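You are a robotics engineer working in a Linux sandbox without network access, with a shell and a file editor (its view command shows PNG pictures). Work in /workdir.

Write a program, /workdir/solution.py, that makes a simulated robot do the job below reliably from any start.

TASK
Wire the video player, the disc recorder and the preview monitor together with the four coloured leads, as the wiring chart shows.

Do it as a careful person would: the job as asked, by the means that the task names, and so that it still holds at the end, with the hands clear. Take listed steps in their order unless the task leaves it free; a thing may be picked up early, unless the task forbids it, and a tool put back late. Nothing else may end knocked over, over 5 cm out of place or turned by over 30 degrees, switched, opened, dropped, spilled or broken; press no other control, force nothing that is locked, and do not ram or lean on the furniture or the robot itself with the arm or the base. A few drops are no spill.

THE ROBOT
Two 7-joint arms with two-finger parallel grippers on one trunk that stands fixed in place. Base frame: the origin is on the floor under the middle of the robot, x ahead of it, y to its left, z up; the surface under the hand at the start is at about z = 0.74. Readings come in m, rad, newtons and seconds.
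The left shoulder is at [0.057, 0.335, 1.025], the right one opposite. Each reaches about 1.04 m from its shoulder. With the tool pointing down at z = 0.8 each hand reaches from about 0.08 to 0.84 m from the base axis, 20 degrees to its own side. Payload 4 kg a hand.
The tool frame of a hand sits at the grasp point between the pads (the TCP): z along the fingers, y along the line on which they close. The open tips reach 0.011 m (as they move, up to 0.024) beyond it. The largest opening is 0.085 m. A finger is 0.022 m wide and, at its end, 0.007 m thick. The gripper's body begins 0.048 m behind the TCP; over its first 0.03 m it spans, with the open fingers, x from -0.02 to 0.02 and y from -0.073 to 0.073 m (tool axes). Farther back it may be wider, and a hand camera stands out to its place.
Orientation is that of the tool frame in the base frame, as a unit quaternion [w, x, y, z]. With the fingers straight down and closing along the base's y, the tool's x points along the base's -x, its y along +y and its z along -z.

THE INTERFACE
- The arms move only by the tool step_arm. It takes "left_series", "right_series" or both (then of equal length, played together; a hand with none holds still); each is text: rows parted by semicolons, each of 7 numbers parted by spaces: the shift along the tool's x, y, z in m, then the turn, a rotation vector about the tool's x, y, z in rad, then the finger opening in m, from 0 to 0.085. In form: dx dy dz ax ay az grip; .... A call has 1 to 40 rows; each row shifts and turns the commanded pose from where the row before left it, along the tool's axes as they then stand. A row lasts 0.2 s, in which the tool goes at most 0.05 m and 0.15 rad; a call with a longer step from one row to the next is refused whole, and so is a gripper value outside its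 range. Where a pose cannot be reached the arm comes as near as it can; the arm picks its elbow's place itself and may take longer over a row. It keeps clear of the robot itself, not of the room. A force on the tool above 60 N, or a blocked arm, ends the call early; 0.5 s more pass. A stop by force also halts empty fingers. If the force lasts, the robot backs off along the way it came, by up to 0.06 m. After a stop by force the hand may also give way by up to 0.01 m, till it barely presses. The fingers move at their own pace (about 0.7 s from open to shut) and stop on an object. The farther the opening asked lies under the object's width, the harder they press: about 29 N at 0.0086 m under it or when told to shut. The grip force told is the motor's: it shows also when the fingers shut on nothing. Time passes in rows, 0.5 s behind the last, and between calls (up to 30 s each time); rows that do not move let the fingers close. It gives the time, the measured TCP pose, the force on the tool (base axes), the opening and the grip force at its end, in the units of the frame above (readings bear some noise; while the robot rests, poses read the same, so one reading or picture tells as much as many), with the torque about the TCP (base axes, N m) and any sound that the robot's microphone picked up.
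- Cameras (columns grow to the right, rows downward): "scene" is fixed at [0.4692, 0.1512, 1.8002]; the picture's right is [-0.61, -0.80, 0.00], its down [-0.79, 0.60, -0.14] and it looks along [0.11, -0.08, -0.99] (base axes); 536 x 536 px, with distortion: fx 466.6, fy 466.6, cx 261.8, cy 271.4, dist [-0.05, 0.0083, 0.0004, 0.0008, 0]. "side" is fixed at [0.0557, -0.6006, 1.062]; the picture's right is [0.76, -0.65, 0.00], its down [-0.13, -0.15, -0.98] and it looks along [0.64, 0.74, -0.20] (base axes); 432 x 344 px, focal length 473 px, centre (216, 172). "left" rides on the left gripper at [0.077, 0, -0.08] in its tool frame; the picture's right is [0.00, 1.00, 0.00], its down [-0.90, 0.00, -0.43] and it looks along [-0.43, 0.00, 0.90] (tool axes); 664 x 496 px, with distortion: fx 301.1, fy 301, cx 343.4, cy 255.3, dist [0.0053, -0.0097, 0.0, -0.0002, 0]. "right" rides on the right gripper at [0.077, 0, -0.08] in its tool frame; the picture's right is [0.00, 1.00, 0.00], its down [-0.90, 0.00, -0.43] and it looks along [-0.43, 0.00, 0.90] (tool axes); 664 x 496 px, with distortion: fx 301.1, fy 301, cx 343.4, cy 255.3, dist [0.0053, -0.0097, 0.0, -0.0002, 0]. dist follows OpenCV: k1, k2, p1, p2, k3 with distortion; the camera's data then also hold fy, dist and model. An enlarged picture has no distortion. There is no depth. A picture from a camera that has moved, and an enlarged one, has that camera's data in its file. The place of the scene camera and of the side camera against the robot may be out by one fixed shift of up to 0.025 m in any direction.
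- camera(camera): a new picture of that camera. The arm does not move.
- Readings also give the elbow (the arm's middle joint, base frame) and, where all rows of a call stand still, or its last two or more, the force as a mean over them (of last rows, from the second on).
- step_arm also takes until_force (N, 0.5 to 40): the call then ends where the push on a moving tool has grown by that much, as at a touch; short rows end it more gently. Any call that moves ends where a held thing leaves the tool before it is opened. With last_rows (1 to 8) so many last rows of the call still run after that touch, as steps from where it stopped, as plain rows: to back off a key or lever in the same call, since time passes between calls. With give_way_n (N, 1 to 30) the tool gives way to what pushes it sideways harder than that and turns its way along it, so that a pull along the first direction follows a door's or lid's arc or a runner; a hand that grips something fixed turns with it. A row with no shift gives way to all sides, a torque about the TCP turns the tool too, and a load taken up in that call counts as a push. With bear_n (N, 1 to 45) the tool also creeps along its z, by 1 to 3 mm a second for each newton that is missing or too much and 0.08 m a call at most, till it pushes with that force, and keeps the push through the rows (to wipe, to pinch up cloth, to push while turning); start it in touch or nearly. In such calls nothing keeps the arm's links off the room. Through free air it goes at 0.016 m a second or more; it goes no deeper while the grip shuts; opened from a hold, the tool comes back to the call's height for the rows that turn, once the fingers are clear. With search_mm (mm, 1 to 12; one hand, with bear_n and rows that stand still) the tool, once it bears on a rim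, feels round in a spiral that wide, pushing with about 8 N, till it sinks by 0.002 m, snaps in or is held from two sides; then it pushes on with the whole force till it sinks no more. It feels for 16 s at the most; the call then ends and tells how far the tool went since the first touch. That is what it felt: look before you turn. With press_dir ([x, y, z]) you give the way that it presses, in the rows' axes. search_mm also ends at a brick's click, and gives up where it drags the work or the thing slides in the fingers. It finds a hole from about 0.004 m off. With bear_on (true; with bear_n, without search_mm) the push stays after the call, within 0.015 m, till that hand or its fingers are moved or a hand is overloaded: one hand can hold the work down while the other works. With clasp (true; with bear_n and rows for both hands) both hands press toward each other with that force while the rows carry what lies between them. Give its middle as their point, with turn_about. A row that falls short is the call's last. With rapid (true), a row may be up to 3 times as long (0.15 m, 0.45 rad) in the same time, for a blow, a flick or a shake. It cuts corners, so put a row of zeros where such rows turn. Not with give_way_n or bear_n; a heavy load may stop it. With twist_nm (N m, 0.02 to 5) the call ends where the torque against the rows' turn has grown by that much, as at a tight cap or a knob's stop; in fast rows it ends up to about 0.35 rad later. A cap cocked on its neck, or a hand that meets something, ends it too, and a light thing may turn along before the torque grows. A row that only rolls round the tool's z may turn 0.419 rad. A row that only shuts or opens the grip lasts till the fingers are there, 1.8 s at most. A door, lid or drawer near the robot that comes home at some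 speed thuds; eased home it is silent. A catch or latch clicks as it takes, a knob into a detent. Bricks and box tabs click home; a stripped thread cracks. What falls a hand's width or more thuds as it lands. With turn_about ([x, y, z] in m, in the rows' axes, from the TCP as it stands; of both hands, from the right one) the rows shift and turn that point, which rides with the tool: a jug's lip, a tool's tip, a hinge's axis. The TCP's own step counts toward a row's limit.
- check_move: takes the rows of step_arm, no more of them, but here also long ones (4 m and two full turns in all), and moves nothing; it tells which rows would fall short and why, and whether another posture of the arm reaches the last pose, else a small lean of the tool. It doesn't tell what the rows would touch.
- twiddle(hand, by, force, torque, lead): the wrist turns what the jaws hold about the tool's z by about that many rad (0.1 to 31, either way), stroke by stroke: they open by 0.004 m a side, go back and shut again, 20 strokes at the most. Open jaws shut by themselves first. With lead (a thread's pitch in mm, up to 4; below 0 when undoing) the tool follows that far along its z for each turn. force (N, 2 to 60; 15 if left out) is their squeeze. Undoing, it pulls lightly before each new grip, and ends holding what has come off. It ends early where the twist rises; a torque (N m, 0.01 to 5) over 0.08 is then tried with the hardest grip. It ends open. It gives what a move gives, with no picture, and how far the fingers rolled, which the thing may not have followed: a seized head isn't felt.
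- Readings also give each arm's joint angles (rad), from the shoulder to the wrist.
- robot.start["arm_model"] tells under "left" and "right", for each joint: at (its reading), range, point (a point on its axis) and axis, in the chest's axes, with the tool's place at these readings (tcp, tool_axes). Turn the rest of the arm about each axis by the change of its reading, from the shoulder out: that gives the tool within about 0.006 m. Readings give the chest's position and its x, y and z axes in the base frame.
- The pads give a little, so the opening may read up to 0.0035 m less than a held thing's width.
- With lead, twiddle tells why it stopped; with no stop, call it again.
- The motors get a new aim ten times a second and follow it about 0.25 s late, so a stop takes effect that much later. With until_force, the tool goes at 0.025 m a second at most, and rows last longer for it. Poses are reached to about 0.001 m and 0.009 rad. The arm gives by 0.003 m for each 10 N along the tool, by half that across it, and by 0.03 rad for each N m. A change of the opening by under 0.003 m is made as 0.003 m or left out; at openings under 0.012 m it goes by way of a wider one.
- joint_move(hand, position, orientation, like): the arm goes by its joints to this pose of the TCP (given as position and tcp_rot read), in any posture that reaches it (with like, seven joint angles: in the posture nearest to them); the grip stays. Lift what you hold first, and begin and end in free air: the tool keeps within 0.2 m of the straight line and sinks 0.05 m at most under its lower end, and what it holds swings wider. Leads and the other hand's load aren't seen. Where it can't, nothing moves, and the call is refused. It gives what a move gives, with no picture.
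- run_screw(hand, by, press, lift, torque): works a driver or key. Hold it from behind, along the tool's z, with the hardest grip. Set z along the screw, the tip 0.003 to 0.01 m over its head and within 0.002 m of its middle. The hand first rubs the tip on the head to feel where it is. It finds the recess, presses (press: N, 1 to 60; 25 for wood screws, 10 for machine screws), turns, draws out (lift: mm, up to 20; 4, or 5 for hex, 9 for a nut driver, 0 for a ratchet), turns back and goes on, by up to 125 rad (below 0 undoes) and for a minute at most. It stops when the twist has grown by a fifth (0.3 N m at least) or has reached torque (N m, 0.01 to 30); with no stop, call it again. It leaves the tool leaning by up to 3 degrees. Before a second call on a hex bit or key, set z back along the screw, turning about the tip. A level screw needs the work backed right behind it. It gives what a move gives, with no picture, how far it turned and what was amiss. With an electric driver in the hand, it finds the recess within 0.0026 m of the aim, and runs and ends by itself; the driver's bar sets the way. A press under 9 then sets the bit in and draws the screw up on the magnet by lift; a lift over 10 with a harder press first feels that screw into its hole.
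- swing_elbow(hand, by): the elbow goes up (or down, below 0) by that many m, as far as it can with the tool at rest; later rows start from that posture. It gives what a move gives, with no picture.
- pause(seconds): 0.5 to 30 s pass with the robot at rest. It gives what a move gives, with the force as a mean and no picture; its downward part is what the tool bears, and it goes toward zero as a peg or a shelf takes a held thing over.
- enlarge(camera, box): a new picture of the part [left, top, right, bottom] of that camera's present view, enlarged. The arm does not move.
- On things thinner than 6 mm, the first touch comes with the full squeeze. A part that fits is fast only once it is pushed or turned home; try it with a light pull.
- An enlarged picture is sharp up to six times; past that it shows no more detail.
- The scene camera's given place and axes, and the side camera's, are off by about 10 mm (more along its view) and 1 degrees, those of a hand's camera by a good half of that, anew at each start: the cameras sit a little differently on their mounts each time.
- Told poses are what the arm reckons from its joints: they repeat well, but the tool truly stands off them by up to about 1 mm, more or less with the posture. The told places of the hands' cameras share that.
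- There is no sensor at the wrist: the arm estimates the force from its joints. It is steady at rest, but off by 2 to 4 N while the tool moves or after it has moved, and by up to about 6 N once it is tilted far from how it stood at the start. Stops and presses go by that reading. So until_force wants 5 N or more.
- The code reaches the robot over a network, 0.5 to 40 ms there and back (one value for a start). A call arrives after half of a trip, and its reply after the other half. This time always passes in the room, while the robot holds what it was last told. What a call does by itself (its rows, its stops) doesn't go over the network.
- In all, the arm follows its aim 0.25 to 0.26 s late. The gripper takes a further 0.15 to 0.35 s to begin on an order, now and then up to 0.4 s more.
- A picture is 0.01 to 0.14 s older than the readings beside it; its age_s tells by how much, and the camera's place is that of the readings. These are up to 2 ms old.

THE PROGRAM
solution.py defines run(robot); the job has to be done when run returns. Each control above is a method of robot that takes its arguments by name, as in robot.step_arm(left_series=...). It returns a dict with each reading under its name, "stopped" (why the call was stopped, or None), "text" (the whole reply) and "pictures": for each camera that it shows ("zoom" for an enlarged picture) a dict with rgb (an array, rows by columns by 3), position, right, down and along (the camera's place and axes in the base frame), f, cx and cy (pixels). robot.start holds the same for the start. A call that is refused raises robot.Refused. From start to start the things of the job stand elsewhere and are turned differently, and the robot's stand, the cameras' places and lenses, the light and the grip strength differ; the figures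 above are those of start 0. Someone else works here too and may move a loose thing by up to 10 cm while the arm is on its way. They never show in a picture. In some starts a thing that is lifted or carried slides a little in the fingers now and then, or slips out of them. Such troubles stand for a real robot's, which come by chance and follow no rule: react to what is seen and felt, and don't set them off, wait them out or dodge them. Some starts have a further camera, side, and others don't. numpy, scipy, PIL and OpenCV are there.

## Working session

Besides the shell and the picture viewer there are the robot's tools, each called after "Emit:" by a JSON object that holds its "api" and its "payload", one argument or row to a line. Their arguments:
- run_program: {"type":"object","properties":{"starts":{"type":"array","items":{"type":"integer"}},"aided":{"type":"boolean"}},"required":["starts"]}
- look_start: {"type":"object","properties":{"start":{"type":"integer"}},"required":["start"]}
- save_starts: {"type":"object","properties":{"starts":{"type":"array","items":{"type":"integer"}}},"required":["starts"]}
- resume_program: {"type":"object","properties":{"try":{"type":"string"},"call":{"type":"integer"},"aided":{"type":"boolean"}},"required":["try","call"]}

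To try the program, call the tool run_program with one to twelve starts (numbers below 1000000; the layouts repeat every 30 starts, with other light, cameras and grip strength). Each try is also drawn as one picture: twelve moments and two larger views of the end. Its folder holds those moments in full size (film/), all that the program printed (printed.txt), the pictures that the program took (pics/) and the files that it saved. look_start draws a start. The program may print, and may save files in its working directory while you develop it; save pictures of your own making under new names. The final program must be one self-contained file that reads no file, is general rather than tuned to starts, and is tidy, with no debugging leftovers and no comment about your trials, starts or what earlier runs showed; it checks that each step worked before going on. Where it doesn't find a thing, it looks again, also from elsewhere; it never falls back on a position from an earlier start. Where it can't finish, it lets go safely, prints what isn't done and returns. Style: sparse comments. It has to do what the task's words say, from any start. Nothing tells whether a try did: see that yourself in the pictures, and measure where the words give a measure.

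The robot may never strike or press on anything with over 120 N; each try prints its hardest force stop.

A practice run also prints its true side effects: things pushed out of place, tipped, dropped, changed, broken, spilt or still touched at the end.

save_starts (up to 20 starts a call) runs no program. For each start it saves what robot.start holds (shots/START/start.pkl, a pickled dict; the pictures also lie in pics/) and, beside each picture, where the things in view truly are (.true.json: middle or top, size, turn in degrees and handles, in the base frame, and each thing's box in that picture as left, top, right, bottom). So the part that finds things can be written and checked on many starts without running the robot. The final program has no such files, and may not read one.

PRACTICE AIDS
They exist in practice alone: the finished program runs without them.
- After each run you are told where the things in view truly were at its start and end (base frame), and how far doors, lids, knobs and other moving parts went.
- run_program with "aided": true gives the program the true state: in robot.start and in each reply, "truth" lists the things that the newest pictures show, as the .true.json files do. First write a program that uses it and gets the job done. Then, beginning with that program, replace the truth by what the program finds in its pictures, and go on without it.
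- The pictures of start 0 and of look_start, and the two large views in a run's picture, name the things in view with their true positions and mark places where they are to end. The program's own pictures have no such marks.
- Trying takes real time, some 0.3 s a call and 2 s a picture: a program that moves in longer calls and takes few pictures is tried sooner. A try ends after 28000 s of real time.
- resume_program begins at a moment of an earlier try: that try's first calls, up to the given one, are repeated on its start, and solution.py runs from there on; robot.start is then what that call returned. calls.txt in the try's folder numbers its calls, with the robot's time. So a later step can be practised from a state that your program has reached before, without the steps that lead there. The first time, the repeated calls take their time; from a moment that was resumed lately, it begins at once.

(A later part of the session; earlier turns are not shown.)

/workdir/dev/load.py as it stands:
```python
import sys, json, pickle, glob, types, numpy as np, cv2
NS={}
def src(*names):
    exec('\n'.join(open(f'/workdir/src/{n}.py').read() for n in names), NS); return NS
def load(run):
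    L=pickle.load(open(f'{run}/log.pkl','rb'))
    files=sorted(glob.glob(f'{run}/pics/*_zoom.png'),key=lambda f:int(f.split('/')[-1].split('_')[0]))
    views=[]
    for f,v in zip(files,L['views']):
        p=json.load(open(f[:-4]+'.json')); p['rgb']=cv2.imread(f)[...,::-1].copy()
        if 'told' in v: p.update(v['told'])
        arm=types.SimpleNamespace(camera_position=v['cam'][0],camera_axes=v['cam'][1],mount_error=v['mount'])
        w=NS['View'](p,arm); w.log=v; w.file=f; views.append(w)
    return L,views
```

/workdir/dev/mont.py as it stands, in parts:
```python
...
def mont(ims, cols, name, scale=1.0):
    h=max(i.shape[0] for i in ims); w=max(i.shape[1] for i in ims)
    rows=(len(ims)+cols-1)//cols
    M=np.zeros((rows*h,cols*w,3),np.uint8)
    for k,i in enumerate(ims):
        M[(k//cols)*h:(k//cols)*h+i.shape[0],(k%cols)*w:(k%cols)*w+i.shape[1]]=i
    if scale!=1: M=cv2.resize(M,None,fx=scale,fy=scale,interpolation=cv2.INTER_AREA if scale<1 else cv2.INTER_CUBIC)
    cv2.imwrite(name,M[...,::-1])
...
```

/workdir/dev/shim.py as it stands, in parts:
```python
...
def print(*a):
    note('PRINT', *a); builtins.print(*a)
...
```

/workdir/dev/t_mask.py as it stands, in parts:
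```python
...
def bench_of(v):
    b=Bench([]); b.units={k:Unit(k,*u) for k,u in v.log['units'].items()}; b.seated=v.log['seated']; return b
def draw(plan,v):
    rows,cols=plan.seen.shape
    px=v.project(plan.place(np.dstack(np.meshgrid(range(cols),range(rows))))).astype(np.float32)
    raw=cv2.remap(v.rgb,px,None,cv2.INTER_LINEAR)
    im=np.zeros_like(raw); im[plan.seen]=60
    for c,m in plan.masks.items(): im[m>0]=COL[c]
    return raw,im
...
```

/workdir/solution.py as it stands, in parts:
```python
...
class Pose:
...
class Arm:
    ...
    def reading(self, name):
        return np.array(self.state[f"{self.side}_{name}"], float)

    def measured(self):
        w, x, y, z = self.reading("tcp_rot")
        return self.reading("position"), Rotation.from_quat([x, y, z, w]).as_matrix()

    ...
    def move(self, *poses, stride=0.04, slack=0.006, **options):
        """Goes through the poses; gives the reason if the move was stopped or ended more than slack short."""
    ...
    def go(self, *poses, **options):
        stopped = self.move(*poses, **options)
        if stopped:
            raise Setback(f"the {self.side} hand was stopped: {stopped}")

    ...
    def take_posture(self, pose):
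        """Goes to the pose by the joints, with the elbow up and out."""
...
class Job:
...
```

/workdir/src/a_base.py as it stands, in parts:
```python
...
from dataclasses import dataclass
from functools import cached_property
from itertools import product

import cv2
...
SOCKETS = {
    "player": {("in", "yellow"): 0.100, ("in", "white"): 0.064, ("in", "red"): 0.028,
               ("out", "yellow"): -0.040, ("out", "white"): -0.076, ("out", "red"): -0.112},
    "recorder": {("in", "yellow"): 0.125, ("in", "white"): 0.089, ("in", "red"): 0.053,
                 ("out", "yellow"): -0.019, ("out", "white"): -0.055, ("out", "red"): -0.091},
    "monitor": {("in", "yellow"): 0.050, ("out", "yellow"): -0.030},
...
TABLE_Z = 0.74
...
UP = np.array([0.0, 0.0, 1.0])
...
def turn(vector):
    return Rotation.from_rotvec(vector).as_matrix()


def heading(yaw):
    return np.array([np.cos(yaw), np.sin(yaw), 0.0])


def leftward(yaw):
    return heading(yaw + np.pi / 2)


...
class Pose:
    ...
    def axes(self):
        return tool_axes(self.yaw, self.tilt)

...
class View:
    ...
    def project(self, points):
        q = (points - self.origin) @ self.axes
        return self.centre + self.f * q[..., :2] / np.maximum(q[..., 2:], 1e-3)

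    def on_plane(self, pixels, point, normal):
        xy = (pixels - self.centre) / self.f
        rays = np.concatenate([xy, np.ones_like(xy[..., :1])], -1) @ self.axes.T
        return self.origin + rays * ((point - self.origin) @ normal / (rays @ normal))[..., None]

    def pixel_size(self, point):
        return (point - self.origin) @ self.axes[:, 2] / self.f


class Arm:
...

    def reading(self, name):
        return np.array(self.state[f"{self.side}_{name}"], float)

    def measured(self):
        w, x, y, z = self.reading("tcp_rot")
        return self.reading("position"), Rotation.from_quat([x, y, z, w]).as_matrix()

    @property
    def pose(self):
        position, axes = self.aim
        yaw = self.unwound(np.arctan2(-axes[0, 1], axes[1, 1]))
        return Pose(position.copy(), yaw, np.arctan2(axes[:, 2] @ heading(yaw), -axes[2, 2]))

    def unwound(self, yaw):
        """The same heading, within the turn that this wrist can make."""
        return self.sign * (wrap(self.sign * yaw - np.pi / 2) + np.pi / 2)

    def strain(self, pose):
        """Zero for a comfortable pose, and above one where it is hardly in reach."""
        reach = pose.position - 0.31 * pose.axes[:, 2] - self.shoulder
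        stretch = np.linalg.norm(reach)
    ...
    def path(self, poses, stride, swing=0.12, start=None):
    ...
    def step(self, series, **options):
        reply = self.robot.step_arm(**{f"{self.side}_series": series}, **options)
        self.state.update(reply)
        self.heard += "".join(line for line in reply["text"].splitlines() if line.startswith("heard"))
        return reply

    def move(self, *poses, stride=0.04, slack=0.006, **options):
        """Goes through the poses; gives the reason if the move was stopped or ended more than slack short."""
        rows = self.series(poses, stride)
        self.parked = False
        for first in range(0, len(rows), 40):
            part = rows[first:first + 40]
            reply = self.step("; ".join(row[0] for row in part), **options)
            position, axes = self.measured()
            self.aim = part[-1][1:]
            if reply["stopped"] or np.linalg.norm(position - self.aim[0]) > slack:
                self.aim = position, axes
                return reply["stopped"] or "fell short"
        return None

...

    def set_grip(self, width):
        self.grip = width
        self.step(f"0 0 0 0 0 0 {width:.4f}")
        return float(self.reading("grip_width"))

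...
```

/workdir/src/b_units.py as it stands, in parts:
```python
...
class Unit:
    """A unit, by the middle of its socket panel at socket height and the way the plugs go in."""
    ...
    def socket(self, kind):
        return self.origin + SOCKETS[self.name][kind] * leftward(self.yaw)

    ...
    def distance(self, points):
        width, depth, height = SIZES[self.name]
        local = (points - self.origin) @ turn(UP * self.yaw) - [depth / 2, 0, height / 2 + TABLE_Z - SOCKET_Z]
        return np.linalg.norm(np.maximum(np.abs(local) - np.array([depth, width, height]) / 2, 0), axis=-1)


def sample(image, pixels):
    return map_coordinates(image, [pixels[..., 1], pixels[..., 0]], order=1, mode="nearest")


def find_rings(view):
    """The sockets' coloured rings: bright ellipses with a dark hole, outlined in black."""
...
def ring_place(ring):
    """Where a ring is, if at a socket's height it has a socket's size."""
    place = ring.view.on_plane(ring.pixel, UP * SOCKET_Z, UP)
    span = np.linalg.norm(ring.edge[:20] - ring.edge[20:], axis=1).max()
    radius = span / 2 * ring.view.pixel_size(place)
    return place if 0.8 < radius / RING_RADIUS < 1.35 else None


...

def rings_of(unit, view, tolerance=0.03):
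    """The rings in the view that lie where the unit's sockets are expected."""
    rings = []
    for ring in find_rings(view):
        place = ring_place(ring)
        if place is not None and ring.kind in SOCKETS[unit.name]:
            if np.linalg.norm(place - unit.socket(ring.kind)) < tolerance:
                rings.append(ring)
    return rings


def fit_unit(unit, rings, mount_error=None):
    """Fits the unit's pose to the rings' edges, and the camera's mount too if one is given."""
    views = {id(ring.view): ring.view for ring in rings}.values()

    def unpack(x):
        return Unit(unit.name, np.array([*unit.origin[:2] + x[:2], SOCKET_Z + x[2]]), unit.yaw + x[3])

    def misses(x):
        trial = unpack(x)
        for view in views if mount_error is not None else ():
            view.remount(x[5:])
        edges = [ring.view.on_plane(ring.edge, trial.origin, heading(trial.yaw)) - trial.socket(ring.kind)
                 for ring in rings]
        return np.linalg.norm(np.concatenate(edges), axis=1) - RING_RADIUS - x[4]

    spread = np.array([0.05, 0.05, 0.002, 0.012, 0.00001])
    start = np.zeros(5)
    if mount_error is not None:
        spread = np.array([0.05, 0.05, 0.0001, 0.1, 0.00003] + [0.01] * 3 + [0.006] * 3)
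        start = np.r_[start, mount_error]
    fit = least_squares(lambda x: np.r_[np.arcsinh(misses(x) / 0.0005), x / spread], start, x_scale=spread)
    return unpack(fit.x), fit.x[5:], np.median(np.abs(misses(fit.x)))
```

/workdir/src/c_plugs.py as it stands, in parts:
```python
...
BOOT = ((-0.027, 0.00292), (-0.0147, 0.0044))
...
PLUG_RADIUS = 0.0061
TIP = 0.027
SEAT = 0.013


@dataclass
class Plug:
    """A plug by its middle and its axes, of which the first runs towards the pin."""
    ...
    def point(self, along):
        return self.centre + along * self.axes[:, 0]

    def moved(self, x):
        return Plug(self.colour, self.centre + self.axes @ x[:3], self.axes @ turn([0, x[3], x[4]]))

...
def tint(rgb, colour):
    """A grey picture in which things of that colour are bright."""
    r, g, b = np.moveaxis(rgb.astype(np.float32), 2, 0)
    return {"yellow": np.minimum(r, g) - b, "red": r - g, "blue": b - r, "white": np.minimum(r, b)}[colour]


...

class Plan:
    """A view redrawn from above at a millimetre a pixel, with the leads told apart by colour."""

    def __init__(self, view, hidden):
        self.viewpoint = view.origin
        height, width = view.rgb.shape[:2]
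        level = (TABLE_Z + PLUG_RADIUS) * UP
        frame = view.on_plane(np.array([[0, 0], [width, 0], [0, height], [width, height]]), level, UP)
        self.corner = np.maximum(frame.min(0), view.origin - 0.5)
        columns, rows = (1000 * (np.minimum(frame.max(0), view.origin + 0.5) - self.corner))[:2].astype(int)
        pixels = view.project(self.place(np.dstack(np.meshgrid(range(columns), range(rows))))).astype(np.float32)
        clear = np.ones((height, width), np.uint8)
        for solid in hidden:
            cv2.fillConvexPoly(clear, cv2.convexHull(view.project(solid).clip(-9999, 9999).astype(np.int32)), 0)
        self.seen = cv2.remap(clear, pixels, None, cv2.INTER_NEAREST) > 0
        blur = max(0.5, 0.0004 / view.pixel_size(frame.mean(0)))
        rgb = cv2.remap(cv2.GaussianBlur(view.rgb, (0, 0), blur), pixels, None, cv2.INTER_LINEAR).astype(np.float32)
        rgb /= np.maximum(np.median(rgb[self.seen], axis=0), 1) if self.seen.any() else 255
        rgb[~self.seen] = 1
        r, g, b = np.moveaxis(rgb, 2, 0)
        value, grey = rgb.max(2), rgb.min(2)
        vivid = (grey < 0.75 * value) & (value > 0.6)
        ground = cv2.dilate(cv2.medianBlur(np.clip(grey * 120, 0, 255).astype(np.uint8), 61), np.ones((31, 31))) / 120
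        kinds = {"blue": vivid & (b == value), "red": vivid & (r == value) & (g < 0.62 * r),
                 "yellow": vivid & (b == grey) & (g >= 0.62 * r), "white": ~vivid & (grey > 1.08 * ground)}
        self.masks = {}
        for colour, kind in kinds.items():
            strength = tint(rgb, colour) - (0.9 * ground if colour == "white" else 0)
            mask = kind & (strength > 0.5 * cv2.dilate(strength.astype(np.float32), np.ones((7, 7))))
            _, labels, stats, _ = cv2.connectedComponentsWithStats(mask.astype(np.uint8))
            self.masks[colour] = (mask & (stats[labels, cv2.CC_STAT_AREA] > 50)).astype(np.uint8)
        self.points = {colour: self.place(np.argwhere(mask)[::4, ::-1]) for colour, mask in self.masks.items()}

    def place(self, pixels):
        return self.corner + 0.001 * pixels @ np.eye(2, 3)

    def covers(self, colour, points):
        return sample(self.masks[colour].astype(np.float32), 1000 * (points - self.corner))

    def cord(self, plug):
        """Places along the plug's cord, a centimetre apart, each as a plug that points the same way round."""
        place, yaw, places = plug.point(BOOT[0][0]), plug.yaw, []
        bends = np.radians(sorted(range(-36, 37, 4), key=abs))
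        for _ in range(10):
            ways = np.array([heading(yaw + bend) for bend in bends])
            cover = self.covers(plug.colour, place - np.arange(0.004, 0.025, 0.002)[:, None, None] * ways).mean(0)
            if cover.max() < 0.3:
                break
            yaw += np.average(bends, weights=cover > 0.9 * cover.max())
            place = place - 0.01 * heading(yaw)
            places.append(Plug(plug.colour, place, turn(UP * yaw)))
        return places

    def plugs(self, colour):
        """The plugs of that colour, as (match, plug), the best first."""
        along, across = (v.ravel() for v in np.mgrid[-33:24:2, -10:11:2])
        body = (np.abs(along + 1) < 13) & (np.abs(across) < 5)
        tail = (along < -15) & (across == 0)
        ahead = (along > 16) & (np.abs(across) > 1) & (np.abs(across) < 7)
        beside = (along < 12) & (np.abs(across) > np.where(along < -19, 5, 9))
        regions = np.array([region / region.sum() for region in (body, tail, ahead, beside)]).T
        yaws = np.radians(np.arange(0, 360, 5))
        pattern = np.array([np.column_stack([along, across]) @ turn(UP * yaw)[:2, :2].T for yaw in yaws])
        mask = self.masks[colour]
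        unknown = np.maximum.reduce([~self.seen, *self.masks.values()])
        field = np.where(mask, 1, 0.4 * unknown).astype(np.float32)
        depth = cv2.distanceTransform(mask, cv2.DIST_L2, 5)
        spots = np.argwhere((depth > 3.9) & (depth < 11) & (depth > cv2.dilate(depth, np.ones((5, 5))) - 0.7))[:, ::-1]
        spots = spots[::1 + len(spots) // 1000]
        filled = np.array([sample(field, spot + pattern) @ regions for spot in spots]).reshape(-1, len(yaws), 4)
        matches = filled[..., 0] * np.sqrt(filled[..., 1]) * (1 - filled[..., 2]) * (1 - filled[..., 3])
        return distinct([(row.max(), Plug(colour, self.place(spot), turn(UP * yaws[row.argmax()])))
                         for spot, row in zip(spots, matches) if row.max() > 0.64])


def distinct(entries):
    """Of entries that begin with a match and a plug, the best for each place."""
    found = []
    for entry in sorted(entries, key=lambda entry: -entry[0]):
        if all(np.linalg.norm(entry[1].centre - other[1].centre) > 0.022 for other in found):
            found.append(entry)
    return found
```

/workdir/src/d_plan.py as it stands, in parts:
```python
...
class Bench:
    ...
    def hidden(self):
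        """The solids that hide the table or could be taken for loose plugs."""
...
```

View /workdir/dev/v.png

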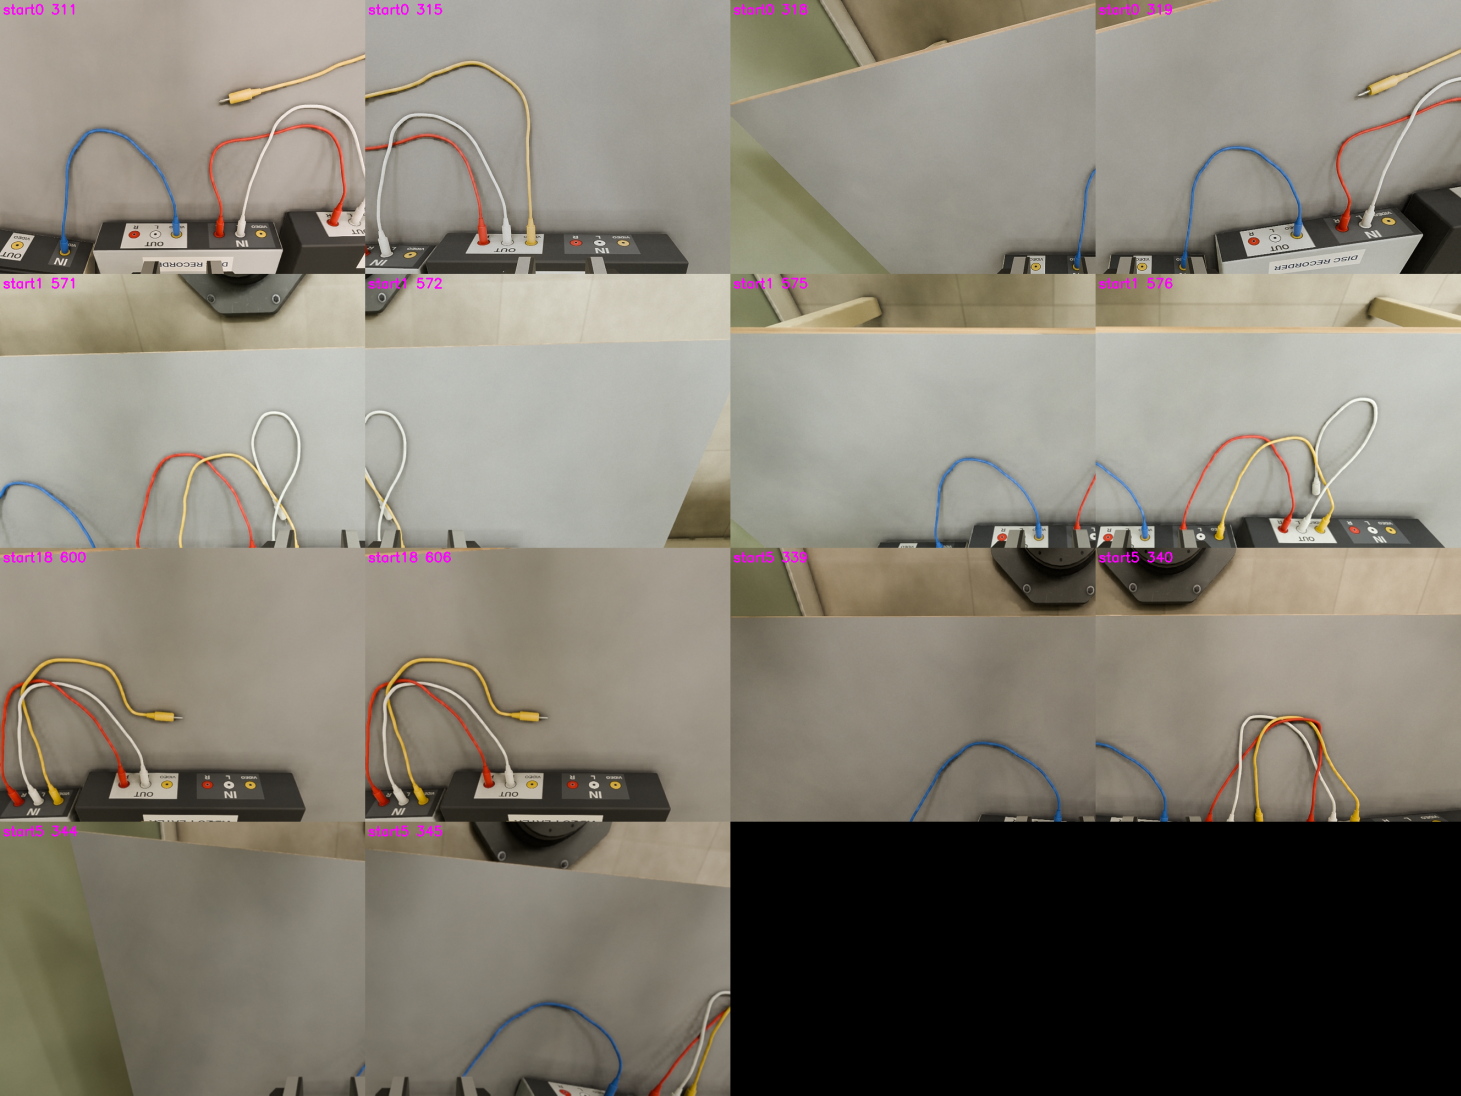

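```bash
cd /workdir && python dev/t_mask.py 0.7 015_start0:311 015_start0:319 015_start0:318 015_start1:576
```

```text
015_start0:318 yellow 0.72 [ 0.352 -0.368  0.746]
015_start1:576 white 0.7 [0.323 0.125 0.746]
```

View /workdir/dev/v.png

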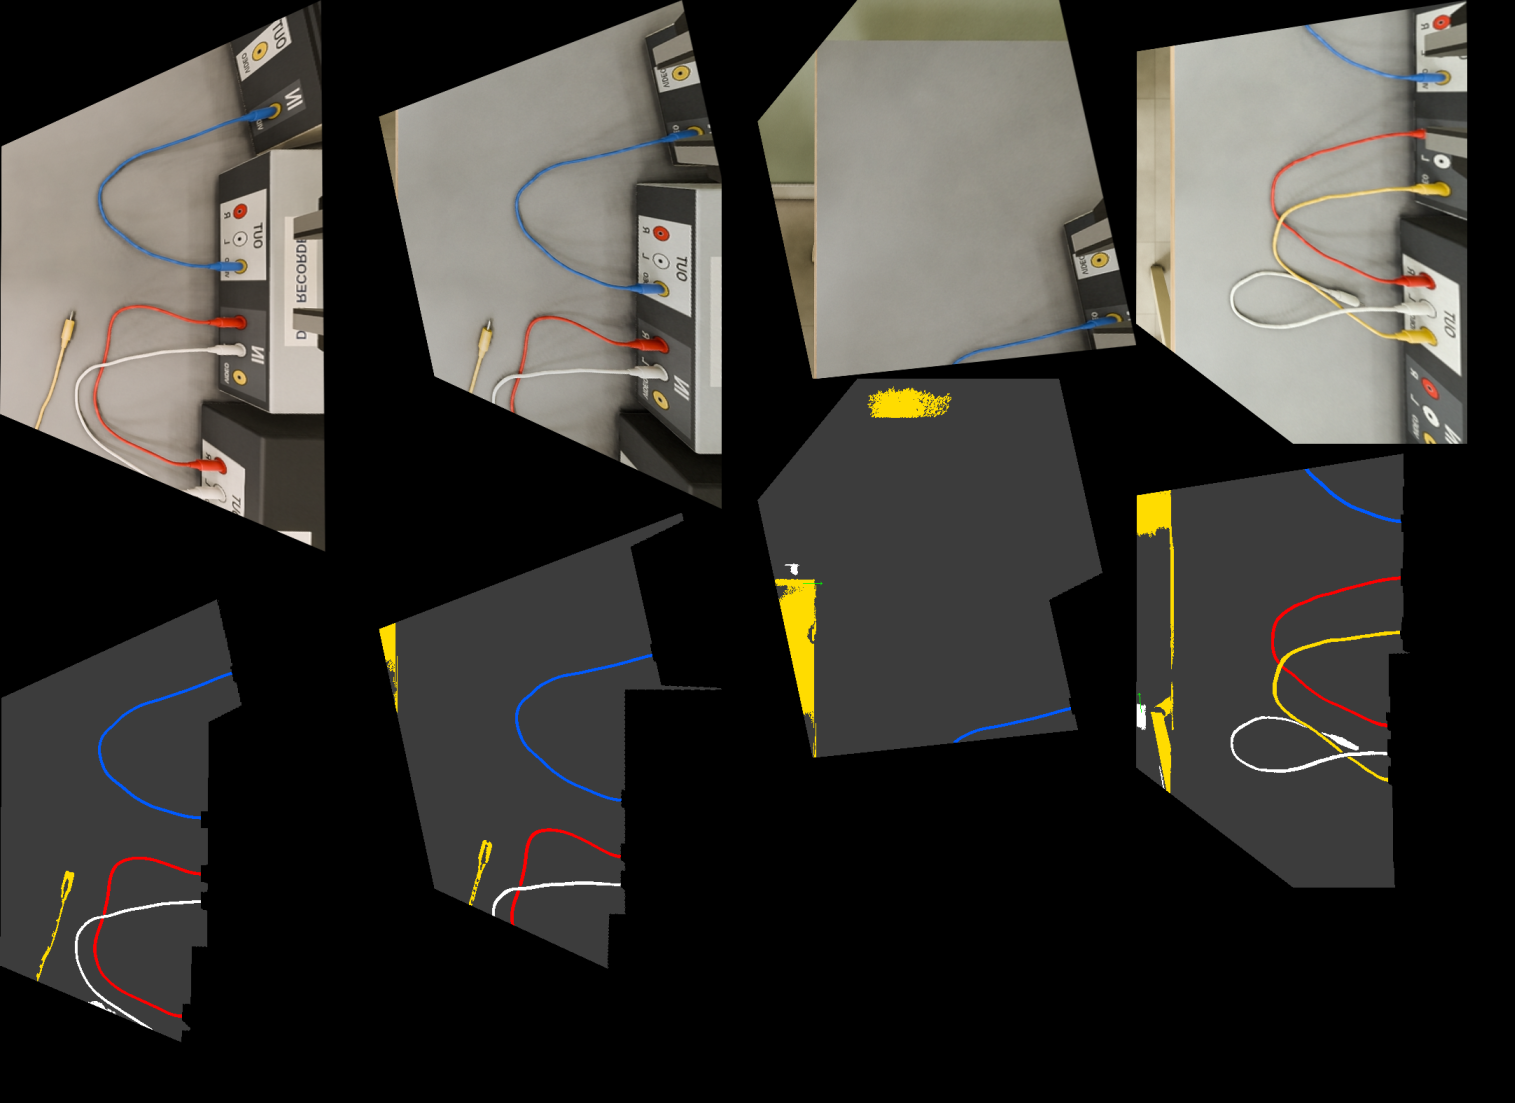

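```bash
cd /workdir && cat > dev/t_col.py <<'E'
import sys; sys.path.insert(0,'dev')
from load import *; from mont import mont
from t_mask import *
import matplotlib
E
python - <<'E'
import sys; sys.path.insert(0,'/workdir/dev')
from load import *; from mont import mont
from t_mask import *
ims=[]
for run in sorted(glob.glob('/workdir/runs/01[045]*')):
    try: L,V=load(run)
    except Exception as e: print(run,e); continue
    S=[v for v in V if v.log['tag']=='survey' and 'units' in v.log]
    H=np.zeros((120,160)); 
    for v in S[:40:2]:
        p=Plan(v,bench_of(v).hidden()); raw,im=draw(p,v)
        rgb=cv2.GaussianBlur(raw,(0,0),0.6).astype(np.float32); rgb/=np.median(rgb[p.seen],axis=0)
        pts=p.place(np.dstack(np.meshgrid(range(raw.shape[1]),range(raw.shape[0]))))
        near=np.min([u.distance(pts) for u in bench_of(v).units.values()],0)<0.28
        r,g,b=rgb[p.seen&near].T
        H+=np.histogram2d(np.maximum(r,g).clip(0,2),(np.minimum(r,g)-b).clip(-.4,1.2),bins=(120,160),range=((0,2),(-.4,1.2)))[0]
    if not S: continue
    im=cv2.resize((np.log1p(H[::-1])*28).clip(0,255).astype(np.uint8),None,fx=2,fy=2,interpolation=cv2.INTER_NEAREST); im=cv2.cvtColor(im,cv2.COLOR_GRAY2RGB)
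    for x in (0,0.15,0.25): im[::4,int((x+.4)*200)]=(255,0,0)
    im[120,::4]=(0,255,0)
    cv2.putText(im,run.split('/')[-1],(5,230),0,0.6,(255,0,255),1); ims.append(im)
mont(ims,4,'dev/v.png',1)
E
```

```text
(no output)
```

View /workdir/dev/v.png

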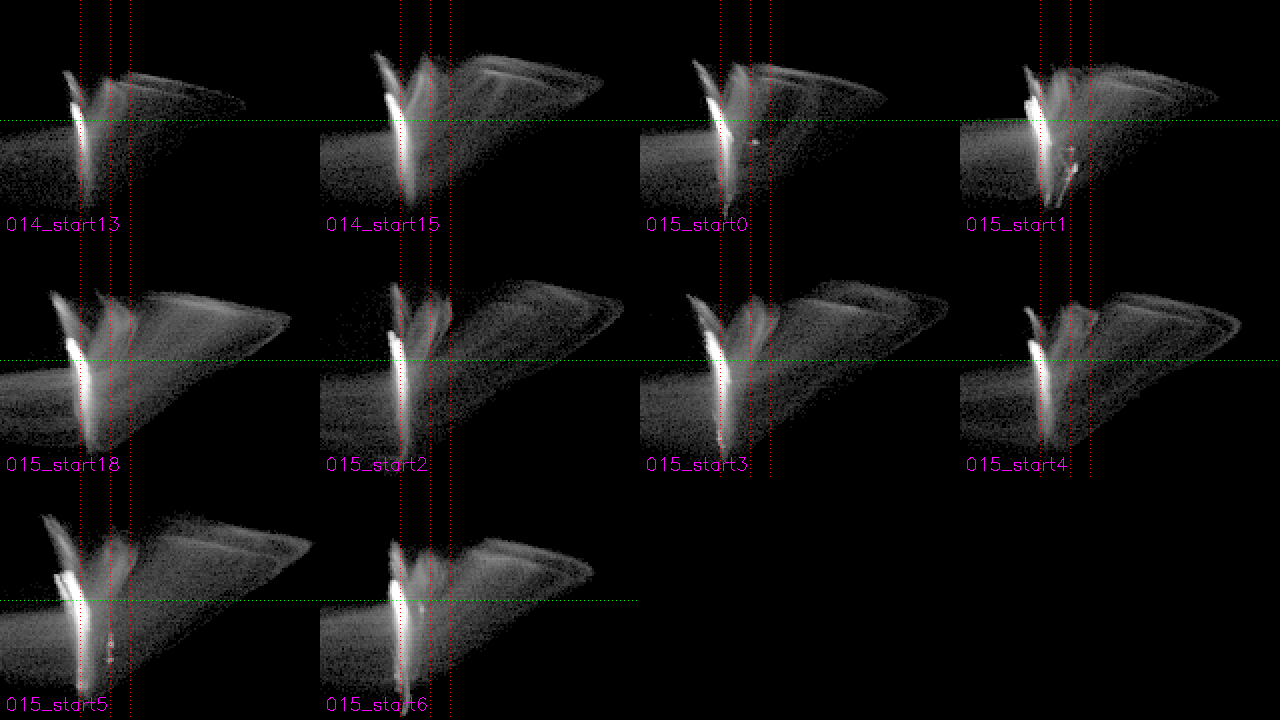

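```bash
cd /workdir && tail -50 solution.py; cat runs/018_start6/printed.txt | cut -c1-260 | head -40
```

```text
        if not self.bench.arms:
            raise Setback("no hand camera could be calibrated")
        self.measure_units()

    def work(self):
        """Gives what is left undone."""
        ready, idle = False, 0
        for _ in range(45):
            try:
                if not ready:
                    self.prepare()
                    ready = True
                done = len(self.bench.seated) == 2 * len(WIRING)
                move = None if done or self.unsure else self.next_move()
                if move:
                    self.perform(move)
                    continue
                idle += 1
                if not self.inspect() or idle > 5:
                    break
            except Setback as setback:
                print("Trying again:", setback)
                self.let_go()
        for arm in self.arms:
            self.park(arm)


def run(robot):
    Job(robot).work()

def run(robot):
    np.set_printoptions(suppress=True,precision=1,linewidth=200)
    job=Job(robot); L,R=job.arms
    job.park(L); job.park(R); R.take_posture(R.pose)
    P=lambda x,y,z,yaw,t: Pose(np.array([x,y,z]),np.radians(yaw),np.radians(t))
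    for p in (P(0.62,-0.29,0.86,-28,28),P(0.55,0.1,0.86,0,22),P(0.45,-0.3,0.86,-50,22)):
        R.move(p); print('pose',R.reading('joint angles'))
        for name,d in (('x',heading(p.yaw)),('y',leftward(p.yaw)),('z',UP)):
            out=[]
            for f in (6,8,10,12):
                R.move(p.shifted(0.01*d)); R.move(p.shifted(-0.01*d),stride=0.005); f0=R.reading('ft_force')
                s=R.move(p.shifted(0.01*d),stride=0.002,until_force=f)
                out.append(f"{f}:{'STOP' if s else 'ok'} at {(R.measured()[0]-p.position)@d*1e3:.0f} dF {(R.reading('ft_force')-f0)@d:.1f}")
                if s: last=s
                if not s: break
            print(name,out)
    R.move(P(0.5,-0.3,0.86,-30,22))
    for f in (8,12):
      for goal in (P(0.55,0.05,0.86,30,0),P(0.5,-0.3,0.86,-30,22)):
        t=R.state['clock']; print(f,R.move(goal,until_force=f),R.state['clock']-t,R.reading('ft_force')); R.move(goal)
pose [-0.3  0.8 -0.9  1.8  1.4  0.9  1.4]
x ['6:ok at 11 dF -3.0']
y ['6:ok at 10 dF -1.3']
z ['6:ok at 11 dF -1.8']
pose [ 0.4  1.  -1.   1.3  1.3  1.2  1.6]
x ['6:STOP at -0 dF -3.0', '8:ok at 11 dF -3.9']
y ['6:ok at 10 dF -2.7']
z ['6:ok at 11 dF -3.5']
pose [-0.3  0.6 -0.9  2.1  1.1  0.9  0.9]
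x ['6:ok at 11 dF -3.9']
y ['6:ok at 10 dF -3.7']
z ['6:ok at 14 dF -4.7']
8 None 14.600000000000009 [-0.7 -1.7 -1.2]
8 None 14.600000000000009 [-1.   0.7  1.6]
12 None 14.599999999999994 [0.7 0.4 0.3]
12 None 14.599999999999994 [0.3 0.6 0.9]
```

```bash
cd /workdir && tail -28 runs/016_start6/solution.py; cat runs/016_start6/printed.txt | cut -c1-330 | head -24
```

```text
import numpy as np
from scipy.spatial.transform import Rotation as R
np.set_printoptions(suppress=True,precision=1,linewidth=200)
def run(robot):
    S='right'; st=dict(robot.start)
    def meas():
        w,x,y,z=st[S+'_tcp_rot']; return np.array(st[S+'_position']),R.from_quat([x,y,z,w]).as_matrix()
    p0,A=meas(); yaw=np.radians(-27.6); F=R.from_rotvec([0,0,yaw]).as_matrix()
    aim=[p0.copy()]
    def go(q,n=1,**k):
        t=p0+F@np.array(q)*1e-3; d=A.T@(t-aim[0])/n
        r=robot.step_arm(right_series='; '.join([' '.join(f'{v:.6f}' for v in d)+' 0 0 0 0']*n),**k); st.update(r)
        aim[0]=meas()[0] if r['stopped'] else t
        return r
    def here(): return (meas()[0]-p0)@F*1e3
    def force(): return np.array(st[S+'_ft_force'])@F
    print('f0',force())
    for l,u in [(0,0),(1,0),(-1,0),(0,1),(0,-1),(1,1),(-1,1),(1,-1),(-1,-1),(2,0),(-2,0),(0,2),(0,-2)]:
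        go([here()[0]-8 if here()[0]>4 else 0,*here()[1:]],2); go([0,l,u],2); a=here(); f=force()
        r=go([16,l,u],8,until_force=10)
        print((l,u),'from',a,'to',here(),'dF',force()-f,'stop' if r['stopped'] else '')
    for l,u in [(0,0),(3,0),(-2,-2),(0,3)]:
        go([here()[0]-8 if here()[0]>4 else 0,*here()[1:]],2); go([0,*here()[1:]],2); go([0,l,u],2); go([5,l,u],2); t=st['clock']
        r=robot.step_arm(right_series='; '.join(['0 0 0 0 0 0 0']*3),bear_n=9,search_mm=5,press_dir=(A.T@F[:,0]).tolist()); st.update(r); aim[0]=meas()[0]
        print('search',(l,u),here(),force(),round(st['clock']-t,1),str(r['stopped'])[:200])
    print(r['text'][:600])
f0 [-2.  -1.4 -0.4]
(0, 0) from [-0.2  0.2  0.1] to [ 7.4 -0.1  0.9] dF [ 1.9 -1.4  1.4] stop
(1, 0) from [-0.3  1.7 -0.8] to [5.5 0.4 0.5] dF [-0.4 -0.5  0.3] stop
(-1, 0) from [-0.3 -0.1 -1.1] to [ 7.1 -0.6  0.7] dF [-2.2 -1.2  1.7] stop
(0, 1) from [0.5 0.7 0.5] to [5.2 0.2 0.4] dF [-1.6 -1.   2.3] stop
(0, -1) from [-0.1  0.5 -1.1] to [ 5.8 -0.5 -0.4] dF [ 0.2 -4.4  2.2] stop
(1, 1) from [0.6 1.4 0.3] to [6.2 1.5 1.4] dF [-0.  -0.8  3.4] stop
(-1, 1) from [-0.2 -0.9  0.3] to [ 7.8 -0.4  1. ] dF [-0.  -0.4  0.3] stop
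(1, -1) from [ 0.   0.8 -1.5] to [ 3.4  0.2 -0.6] dF [ 1.8 -1.8  0.8] stop
(-1, -1) from [ 0.1 -0.2 -1.6] to [ 5.9 -1.1 -0.8] dF [ 0.4 -0.3  0.4] stop
(2, 0) from [-0.3  3.2 -0.4] to [2.1 2.3 0.3] dF [-1.2 -0.3 -0.1] stop
(-2, 0) from [-0.4 -1.7 -1.4] to [ 7.8 -1.  -0.4] dF [-1.4 -1.9  1.3] stop
(0, 2) from [ 0.5 -0.2  1.8] to [ 8.3 -0.5  1.5] dF [0.3 0.4 1.7] stop
(0, -2) from [-0.1  0.5 -1.5] to [ 7.4 -1.1 -0.5] dF [-3.6 -0.2  1.1] stop
search (0, 0) [14.9 -0.3  1.5] [-2.9  1.2 -1.5] 3.1 stopped in row 3 (right hand): it sank and bears again, or is held from two sides; the commanded pose is now the measured one
search (3, 0) [17.2 -0.4  1. ] [ 1.5 -1.4  0. ] 6.5 stopped in row 3 (right hand): it sank and bears again, or is held from two sides; the commanded pose is now the measured one
search (-2, -2) [17.9  0.   0.2] [ 0.5 -1.3 -0.7] 5.4 stopped in row 3 (right hand): it sank and bears again, or is held from two sides; the commanded pose is now the measured one
search (0, 3) [18.6  0.6  2.3] [-1.3 -0.3 -1.2] 3.1 stopped in row 3 (right hand): it sank and bears again, or is held from two sides; the commanded pose is now the measured one
clock: 148.2
left_position: [0.3599, 0.4496, 1.0802]
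left_tcp_rot: [0.051, -0.001, 0.999, 0.0]
left_ft_force: [-0.3, 0.4, 1.6]
left_mean force: [-0.13, 0.42, 1.64]
left_ft_torque: [-0.27, -0.08, 0.0]
```

```bash
cd /workdir && cat src/[a-e]_*.py > solution.py && cat >> solution.py <<'E'

def run(robot):
    np.set_printoptions(suppress=True,precision=2,linewidth=200)
    job=Job(robot); L,R=job.arms
    P=lambda x,y,z,yaw,t: Pose(np.array([x,y,z]),np.radians(yaw),np.radians(t))
    for a in (L,R):
        for p in ((0.40,0.45,1.05,0,-17),(0.42,0.42,1.04,0,-10),(0.36,0.45,1.08,0,6)):
            p=P(p[0],a.sign*p[1],*p[2:]); s=a.move(p); j=a.reading('joint angles'); ok=a.take_posture(p)
            print(a.side,p.position,s,j,ok,a.reading('joint angles'),a.reading('elbow'))
    R.go(P(0.6,-0.1,1.1,0,0)); 
    for far in (0.78,0.80,0.82,0.86):
        s=R.move(P(far,-0.1,1.1,0,0),slack=1); t=R.state['text']; m=R.measured()[0]*100
        R.move(P(0.6,-0.1,1.1,0,0),slack=1); print(far,s,m,'back',R.measured()[0]*100,[l[:200] for l in t.splitlines() if 'short' in l or 'reach' in l]); R.aim=R.measured(); R.go(P(0.6,-0.1,1.1,0,0),slack=1)
E
```

```text
(no output)
```

Emit:
{"api": "run_program", "payload": {
  "starts": [6],
  "aided": true
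}}

```text
start 6: the program ran to its end; ended at 39 s after 25 calls; force stops 0; side effects: none; picture: runs/019_start6/film.png
truly, at the start (base frame, m): white phono lead middle [0.421, 0.26, 0.743]; white phono plug middle [0.544, 0.224, 0.746], turned -127.0 degrees; white phono plug middle [0.49, 0.152, 0.746], turned -127.0 degrees; yellow phono lead middle [0.385, 0.036, 0.744]; yellow phono plug middle [0.512, 0.057, 0.746], turned -101.0 degrees; yellow phono plug middle [0.495, -0.032, 0.746], turned -101.0 degrees; red phono lead middle [0.482, -0.035, 0.743]; red phono plug middle [0.608, -0.014, 0.746], turned -101.0 degrees; red phono plug middle [0.591, -0.102, 0.746], turned -101.0 degrees; blue phono lead middle [0.411, -0.348, 0.743]; blue phono plug middle [0.498, -0.255, 0.746], turned -64.0 degrees; blue phono plug middle [0.538, -0.335, 0.746], turned -64.0 degrees; video player middle [0.743, 0.233, 0.786], turned -92.0 degrees; disc recorder middle [0.77, -0.125, 0.779], turned -90.0 degrees; preview monitor middle [0.777, -0.436, 0.83], turned -118.0 degrees
truly, at the end (base frame, m): white phono lead middle [0.421, 0.26, 0.743]; white phono plug middle [0.544, 0.224, 0.746], turned -127.0 degrees; white phono plug middle [0.49, 0.152, 0.746], turned -127.0 degrees; yellow phono lead middle [0.385, 0.036, 0.744]; yellow phono plug middle [0.512, 0.057, 0.746], turned -101.0 degrees; yellow phono plug middle [0.495, -0.032, 0.746], turned -101.0 degrees; red phono lead middle [0.482, -0.035, 0.743]; red phono plug middle [0.608, -0.014, 0.746], turned -101.0 degrees; red phono plug middle [0.591, -0.102, 0.746], turned -101.0 degrees; blue phono lead middle [0.411, -0.348, 0.743]; blue phono plug middle [0.498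, -0.255, 0.746], turned -64.0 degrees; blue phono plug middle [0.538, -0.335, 0.746], turned -64.0 degrees; disc recorder middle [0.77, -0.125, 0.779], turned -90.0 degrees
left [0.4  0.45 1.05] None [-0.85  0.49 -0.93  1.45  0.37  1.69  3.05] True [-0.97  0.63 -1.25  1.44  0.52  1.77  2.88] [0.19 0.54 1.37]
left [0.42 0.42 1.04] None [-0.98  0.59 -1.28  1.52  0.51  1.62  2.82] True [-0.98  0.59 -1.28  1.52  0.51  1.62  2.82] [0.18 0.53 1.38]
left [0.36 0.45 1.08] None [-1.68  0.54 -1.88  1.77  0.54  1.45  2.88] True [-1.57  0.67 -1.97  1.77  0.66  1.55  2.71] [0.04 0.59 1.36]
right [ 0.4  -0.45  1.05] None [-0.96  0.58 -1.16  1.45  0.47  1.74  2.94] True [-0.98  0.63 -1.25  1.45  0.52  1.77  2.88] [ 0.19 -0.54  1.37]
right [ 0.42 -0.42  1.04] None [-0.97  0.59 -1.28  1.52  0.51  1.62  2.82] True [-0.98  0.59 -1.28  1.52  0.51  1.62  2.82] [ 0.18 -0.52  1.38]
right [ 0.36 -0.45  1.08] None [-1.67  0.54 -1.88  1.77  0.54  1.45  2.88] True [-1.57  0.67 -1.97  1.77  0.66  1.55  2.71] [ 0.05 -0.59  1.36]
0.78 None [ 64.05 -10.04 109.96] back [ 46.04 -10.03 109.99] ['right hand out of reach, approached as far as the arm can: row 2 (row 2: joint 6 at its end (1 is at the shoulder); short by 0.032 m and 0.0 rad)']
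0.8 None [ 64.1   -9.88 109.89] back [ 44.07 -10.09 109.94] ['right hand out of reach, approached as far as the arm can: row 2 (row 2: joint 6 at its end (1 is at the shoulder); short by 0.039 m and 0.0 rad)']
0.82 None [ 63.91  -9.93 109.88] back [ 41.91 -10.   109.88] ['right hand out of reach, approached as far as the arm can: row 2 (row 2: joint 6 at its end (1 is at the shoulder); short by 0.034 m and 0.0 rad)']
0.86 None [ 63.86  -9.87 109.89] back [ 37.85  -9.97 110.02] ['right hand out of reach, approached as far as the arm can: row 2 (row 2: joint 6 at its end (1 is at the shoulder); short by 0.036 m and 0.0 rad)']
```

```bash
cd /workdir && cp -r src src_old && python - <<'E'
import re
def sub(path, old, new):
    s=open(path).read(); assert s.count(old)==1,(path,old,s.count(old)); open(path,'w').write(s.replace(old,new))
A='src/a_base.py'
sub(A,'''from functools import cached_property
from itertools import product
''','''from functools import cache, cached_property, partial
from itertools import islice, product
''')
sub(A,'''    def unwound(self, yaw):''','''    @property
    def twisted(self):
        """Whether the shoulder or the wrist has flipped over, which shortens the arm's range."""
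        return self.reading("joint angles")[[1, 5]].min() < 0.05

    def unwound(self, yaw):''')
sub(A,'''            if reply["stopped"] or np.linalg.norm(position - self.aim[0]) > slack:''',
'''            if reply["stopped"] or "out of reach" in reply["text"] or np.linalg.norm(position - self.aim[0]) > slack:''')
sub(A,'''    def set_grip(self, width):''','''    def feel(self, direction):
        """Presses that way and feels round for a hole."""
        still = "; ".join([f"0 0 0 0 0 0 {self.grip}"] * 3)
        self.step(still, bear_n=9, search_mm=5, press_dir=(self.aim[1].T @ direction).tolist())
        self.aim = self.measured()

    def set_grip(self, width):''')

B='src/b_units.py'
sub(B,'''def rings_of(unit, view, tolerance=0.03):
    """The rings in the view that lie where the unit's sockets are expected."""
    rings = []
    for ring in find_rings(view):
        place = ring_place(ring)
        if place is not None and ring.kind in SOCKETS[unit.name]:
            if np.linalg.norm(place - unit.socket(ring.kind)) < tolerance:
                rings.append(ring)
    return rings
''','''def rings_of(unit, view, tolerance=0.03):
    """The rings in the view that lie where the unit's sockets are expected."""
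    rings = []
    for ring in find_rings(view):
        place = ring_place(ring)
        if place is not None and ring.kind in SOCKETS[unit.name]:
            if np.linalg.norm(place - unit.socket(ring.kind)) < tolerance:
                rings.append(ring)
    return rings


def aligned(unit, rings):
    """The unit set roughly on its rings, if it stands far off them."""
    places = np.array([ring_place(ring) for ring in rings])
    offsets = np.array([SOCKETS[unit.name][ring.kind] for ring in rings])
    if np.linalg.norm(places - [unit.socket(ring.kind) for ring in rings], axis=1).max() < 0.008:
        return unit
    left = np.polyfit(offsets, places, 1)[0] if np.ptp(offsets) > 0.03 else leftward(unit.yaw)
    yaw = np.arctan2(-left[0], left[1])
    return Unit(unit.name, places.mean(0) - offsets.mean() * leftward(yaw), yaw)
''')
sub(B,'spread = np.array([0.05, 0.05, 0.002, 0.012, 0.00001])','spread = np.array([0.05, 0.05, 0.0007, 0.012, 0.00001])')

C='src/c_plugs.py'
s=open(C).read()
head=s[:s.index('class Plan:')]
tail=s[s.index('    def plugs(self, colour):'):]
mid='''class Plan:
    """A view redrawn from above at a millimetre a pixel, with the leads told apart by colour."""

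    def __init__(self, view, hidden):
        self.view = view
        height, width = view.rgb.shape[:2]
        frame = view.on_plane(np.array([[0, 0], [width, 0], [0, height], [width, height]]), LEVEL, UP)
        self.corner = np.maximum(frame.min(0), view.origin - 0.5)
        columns, rows = (1000 * (np.minimum(frame.max(0), view.origin + 0.5) - self.corner))[:2].astype(int)
        pixels = view.project(self.place(np.dstack(np.meshgrid(range(columns), range(rows))))).astype(np.float32)
        zones = np.full((height, width), 2, np.uint8)
        for solid in hidden:
            cv2.fillConvexPoly(zones, cv2.convexHull(view.project(solid).clip(-9999, 9999).astype(np.int32)), 1)
        zones = cv2.remap(zones, pixels, None, cv2.INTER_NEAREST)
        blur = max(0.5, 0.0004 / view.pixel_size(frame.mean(0)))
        rgb = cv2.remap(cv2.GaussianBlur(view.rgb, (0, 0), blur), pixels, None, cv2.INTER_LINEAR).astype(np.float32)
        rgb /= np.maximum(np.median(rgb[zones == 2], axis=0), 1) if (zones == 2).any() else 255
        rgb[zones < 2] = 1
        # Wide tawny patches are the floor beyond the table's edge.
        tawny = tint(rgb, "yellow") > 0.08
        wide = cv2.morphologyEx((tawny | (zones == 0)).astype(np.uint8), cv2.MORPH_OPEN, np.ones((31, 31)))
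        zones[cv2.dilate(cv2.erode(wide & tawny, np.ones((5, 5))), np.ones((25, 25))) > 0] = 0
        self.framed, self.seen = zones > 0, zones == 2
        rgb[~self.seen] = 1
        self.masks = lead_masks(rgb)
        self.points = {colour: self.place(np.argwhere(mask)[::4, ::-1]) for colour, mask in self.masks.items()}

    def place(self, pixels):
        return self.corner + 0.001 * pixels @ np.eye(2, 3)

    def covers(self, colour, points):
        return sample(self.masks[colour], 1000 * (points - self.corner))

    def cord(self, plug, count=12):
        """Places along the plug's cord, a centimetre apart, each as a plug that points the same way round."""
        place, yaw, places = plug.point(BOOT[0][0]), plug.yaw, []
        bends = np.radians(sorted(range(-36, 37, 4), key=abs))
        for _ in range(count):
            ways = np.array([heading(yaw + bend) for bend in bends])
            cover = self.covers(plug.colour, place - np.arange(0.004, 0.025, 0.002)[:, None, None] * ways).mean(0)
            if cover.max() < 0.3:
                break
            yaw += np.average(bends, weights=cover > 0.9 * cover.max())
            place = place - 0.01 * heading(yaw)
            places.append(Plug(plug.colour, place, turn(UP * yaw)))
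        return places

    def cord_ends(self, colour):
        """Where long stretches of that cord end within the picture, as (length, a plug that would lie there)."""
        ends, yaws = [], np.radians(np.arange(0, 180, 6))
        ways = np.array([heading(yaw) for yaw in yaws])
        for seed in self.points[colour][::max(40, len(self.points[colour]) // 12)]:
            cover = self.covers(colour, seed + np.arange(-0.014, 0.015, 0.002)[:, None, None] * ways).mean(0)
            for yaw in yaws[cover.argmax()] + np.array([0, np.pi]):
                places = self.cord(Plug(colour, seed + TIP * heading(yaw), turn(UP * yaw)), 45)
                if 8 < len(places) < 45:
                    end = places[-1].moved(np.array([0, 0, 0, 0, np.pi]))
                    if sample(np.pad(self.framed, 1), 1000 * (end.point(np.array([[0.015], [0.03]])) - self.corner) + 1).all():
                        ends.append((0.01 * len(places), end))
        return distinct(ends)

    def pinning(self, plug, colour):
        """From 0 to 1, how close behind the plug a cord of that colour lies over its own."""
        boot = [plug.moved(np.array([along, 0, 0, 0, 0])) for along in (-0.017, -0.027)]
        for index, place in enumerate(boot + self.cord(plug, 9)):
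            line = place.point(np.arange(0, 0.01, 0.001)[:, None])
            own = self.covers(plug.colour, line + np.array([-0.0015, 0, 0.0015])[:, None, None] * place.axes[:, 1])
            if ((own.max(0) < 0.5) & (self.covers(colour, line) > 0.5)).sum() > 1:
                return np.interp(index, (5, 11), (1, 0))
        return 0.0

'''
masks='''def lead_masks(rgb):
    """Where each lead shows, in a picture that is scaled so that the table is at 1."""
    r, g, b = np.moveaxis(rgb, 2, 0)
    value, grey = rgb.max(2), rgb.min(2)
    vivid, yellow = grey < 0.75 * value, (tint(rgb, "yellow") > 0.16) & (g - b > 0.45 * (r - b))
    ground = cv2.dilate(cv2.medianBlur(np.clip(grey * 120, 0, 255).astype(np.uint8), 61), np.ones((31, 31))) / 120
    kinds = {"blue": vivid & (b == value), "red": vivid & ~yellow & (r == value) & (g < 0.7 * r),
             "yellow": yellow, "white": ~vivid & ~yellow & (grey > 1.08 * ground)}
    masks = {}
    for colour, kind in kinds.items():
        strength = (tint(rgb, colour) - (0.9 * ground if colour == "white" else 0)).astype(np.float32)
        strong = (kind & (strength > 0.5 * cv2.dilate(strength, np.ones((7, 7))))).astype(np.uint8)
        mask = cv2.morphologyEx(strong, cv2.MORPH_CLOSE, np.ones((5, 5))) & kind & (value > 0.6)
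        _, labels, stats, _ = cv2.connectedComponentsWithStats(mask)
        masks[colour] = (mask & (stats[labels, cv2.CC_STAT_AREA] > 50)).astype(np.float32)
    return masks


'''
tail=tail.replace('depth = cv2.distanceTransform(mask, cv2.DIST_L2, 5)','depth = cv2.distanceTransform(mask.astype(np.uint8), cv2.DIST_L2, 5)')
head=head.replace('SEAT = 0.013\n','SEAT = 0.013\nLEVEL = (TABLE_Z + PLUG_RADIUS) * UP\n')
open(C,'w').write(head+masks+mid+tail)
E
python dev/t_mask.py 0.7 015_start0:311 015_start0:319 015_start0:318 015_start1:576
```

```text
015_start0:311 yellow 0.98 [0.497 0.09  0.746]
015_start0:319 yellow 0.97 [0.496 0.092 0.746]
015_start1:576 white 0.7 [0.323 0.125 0.746]
```

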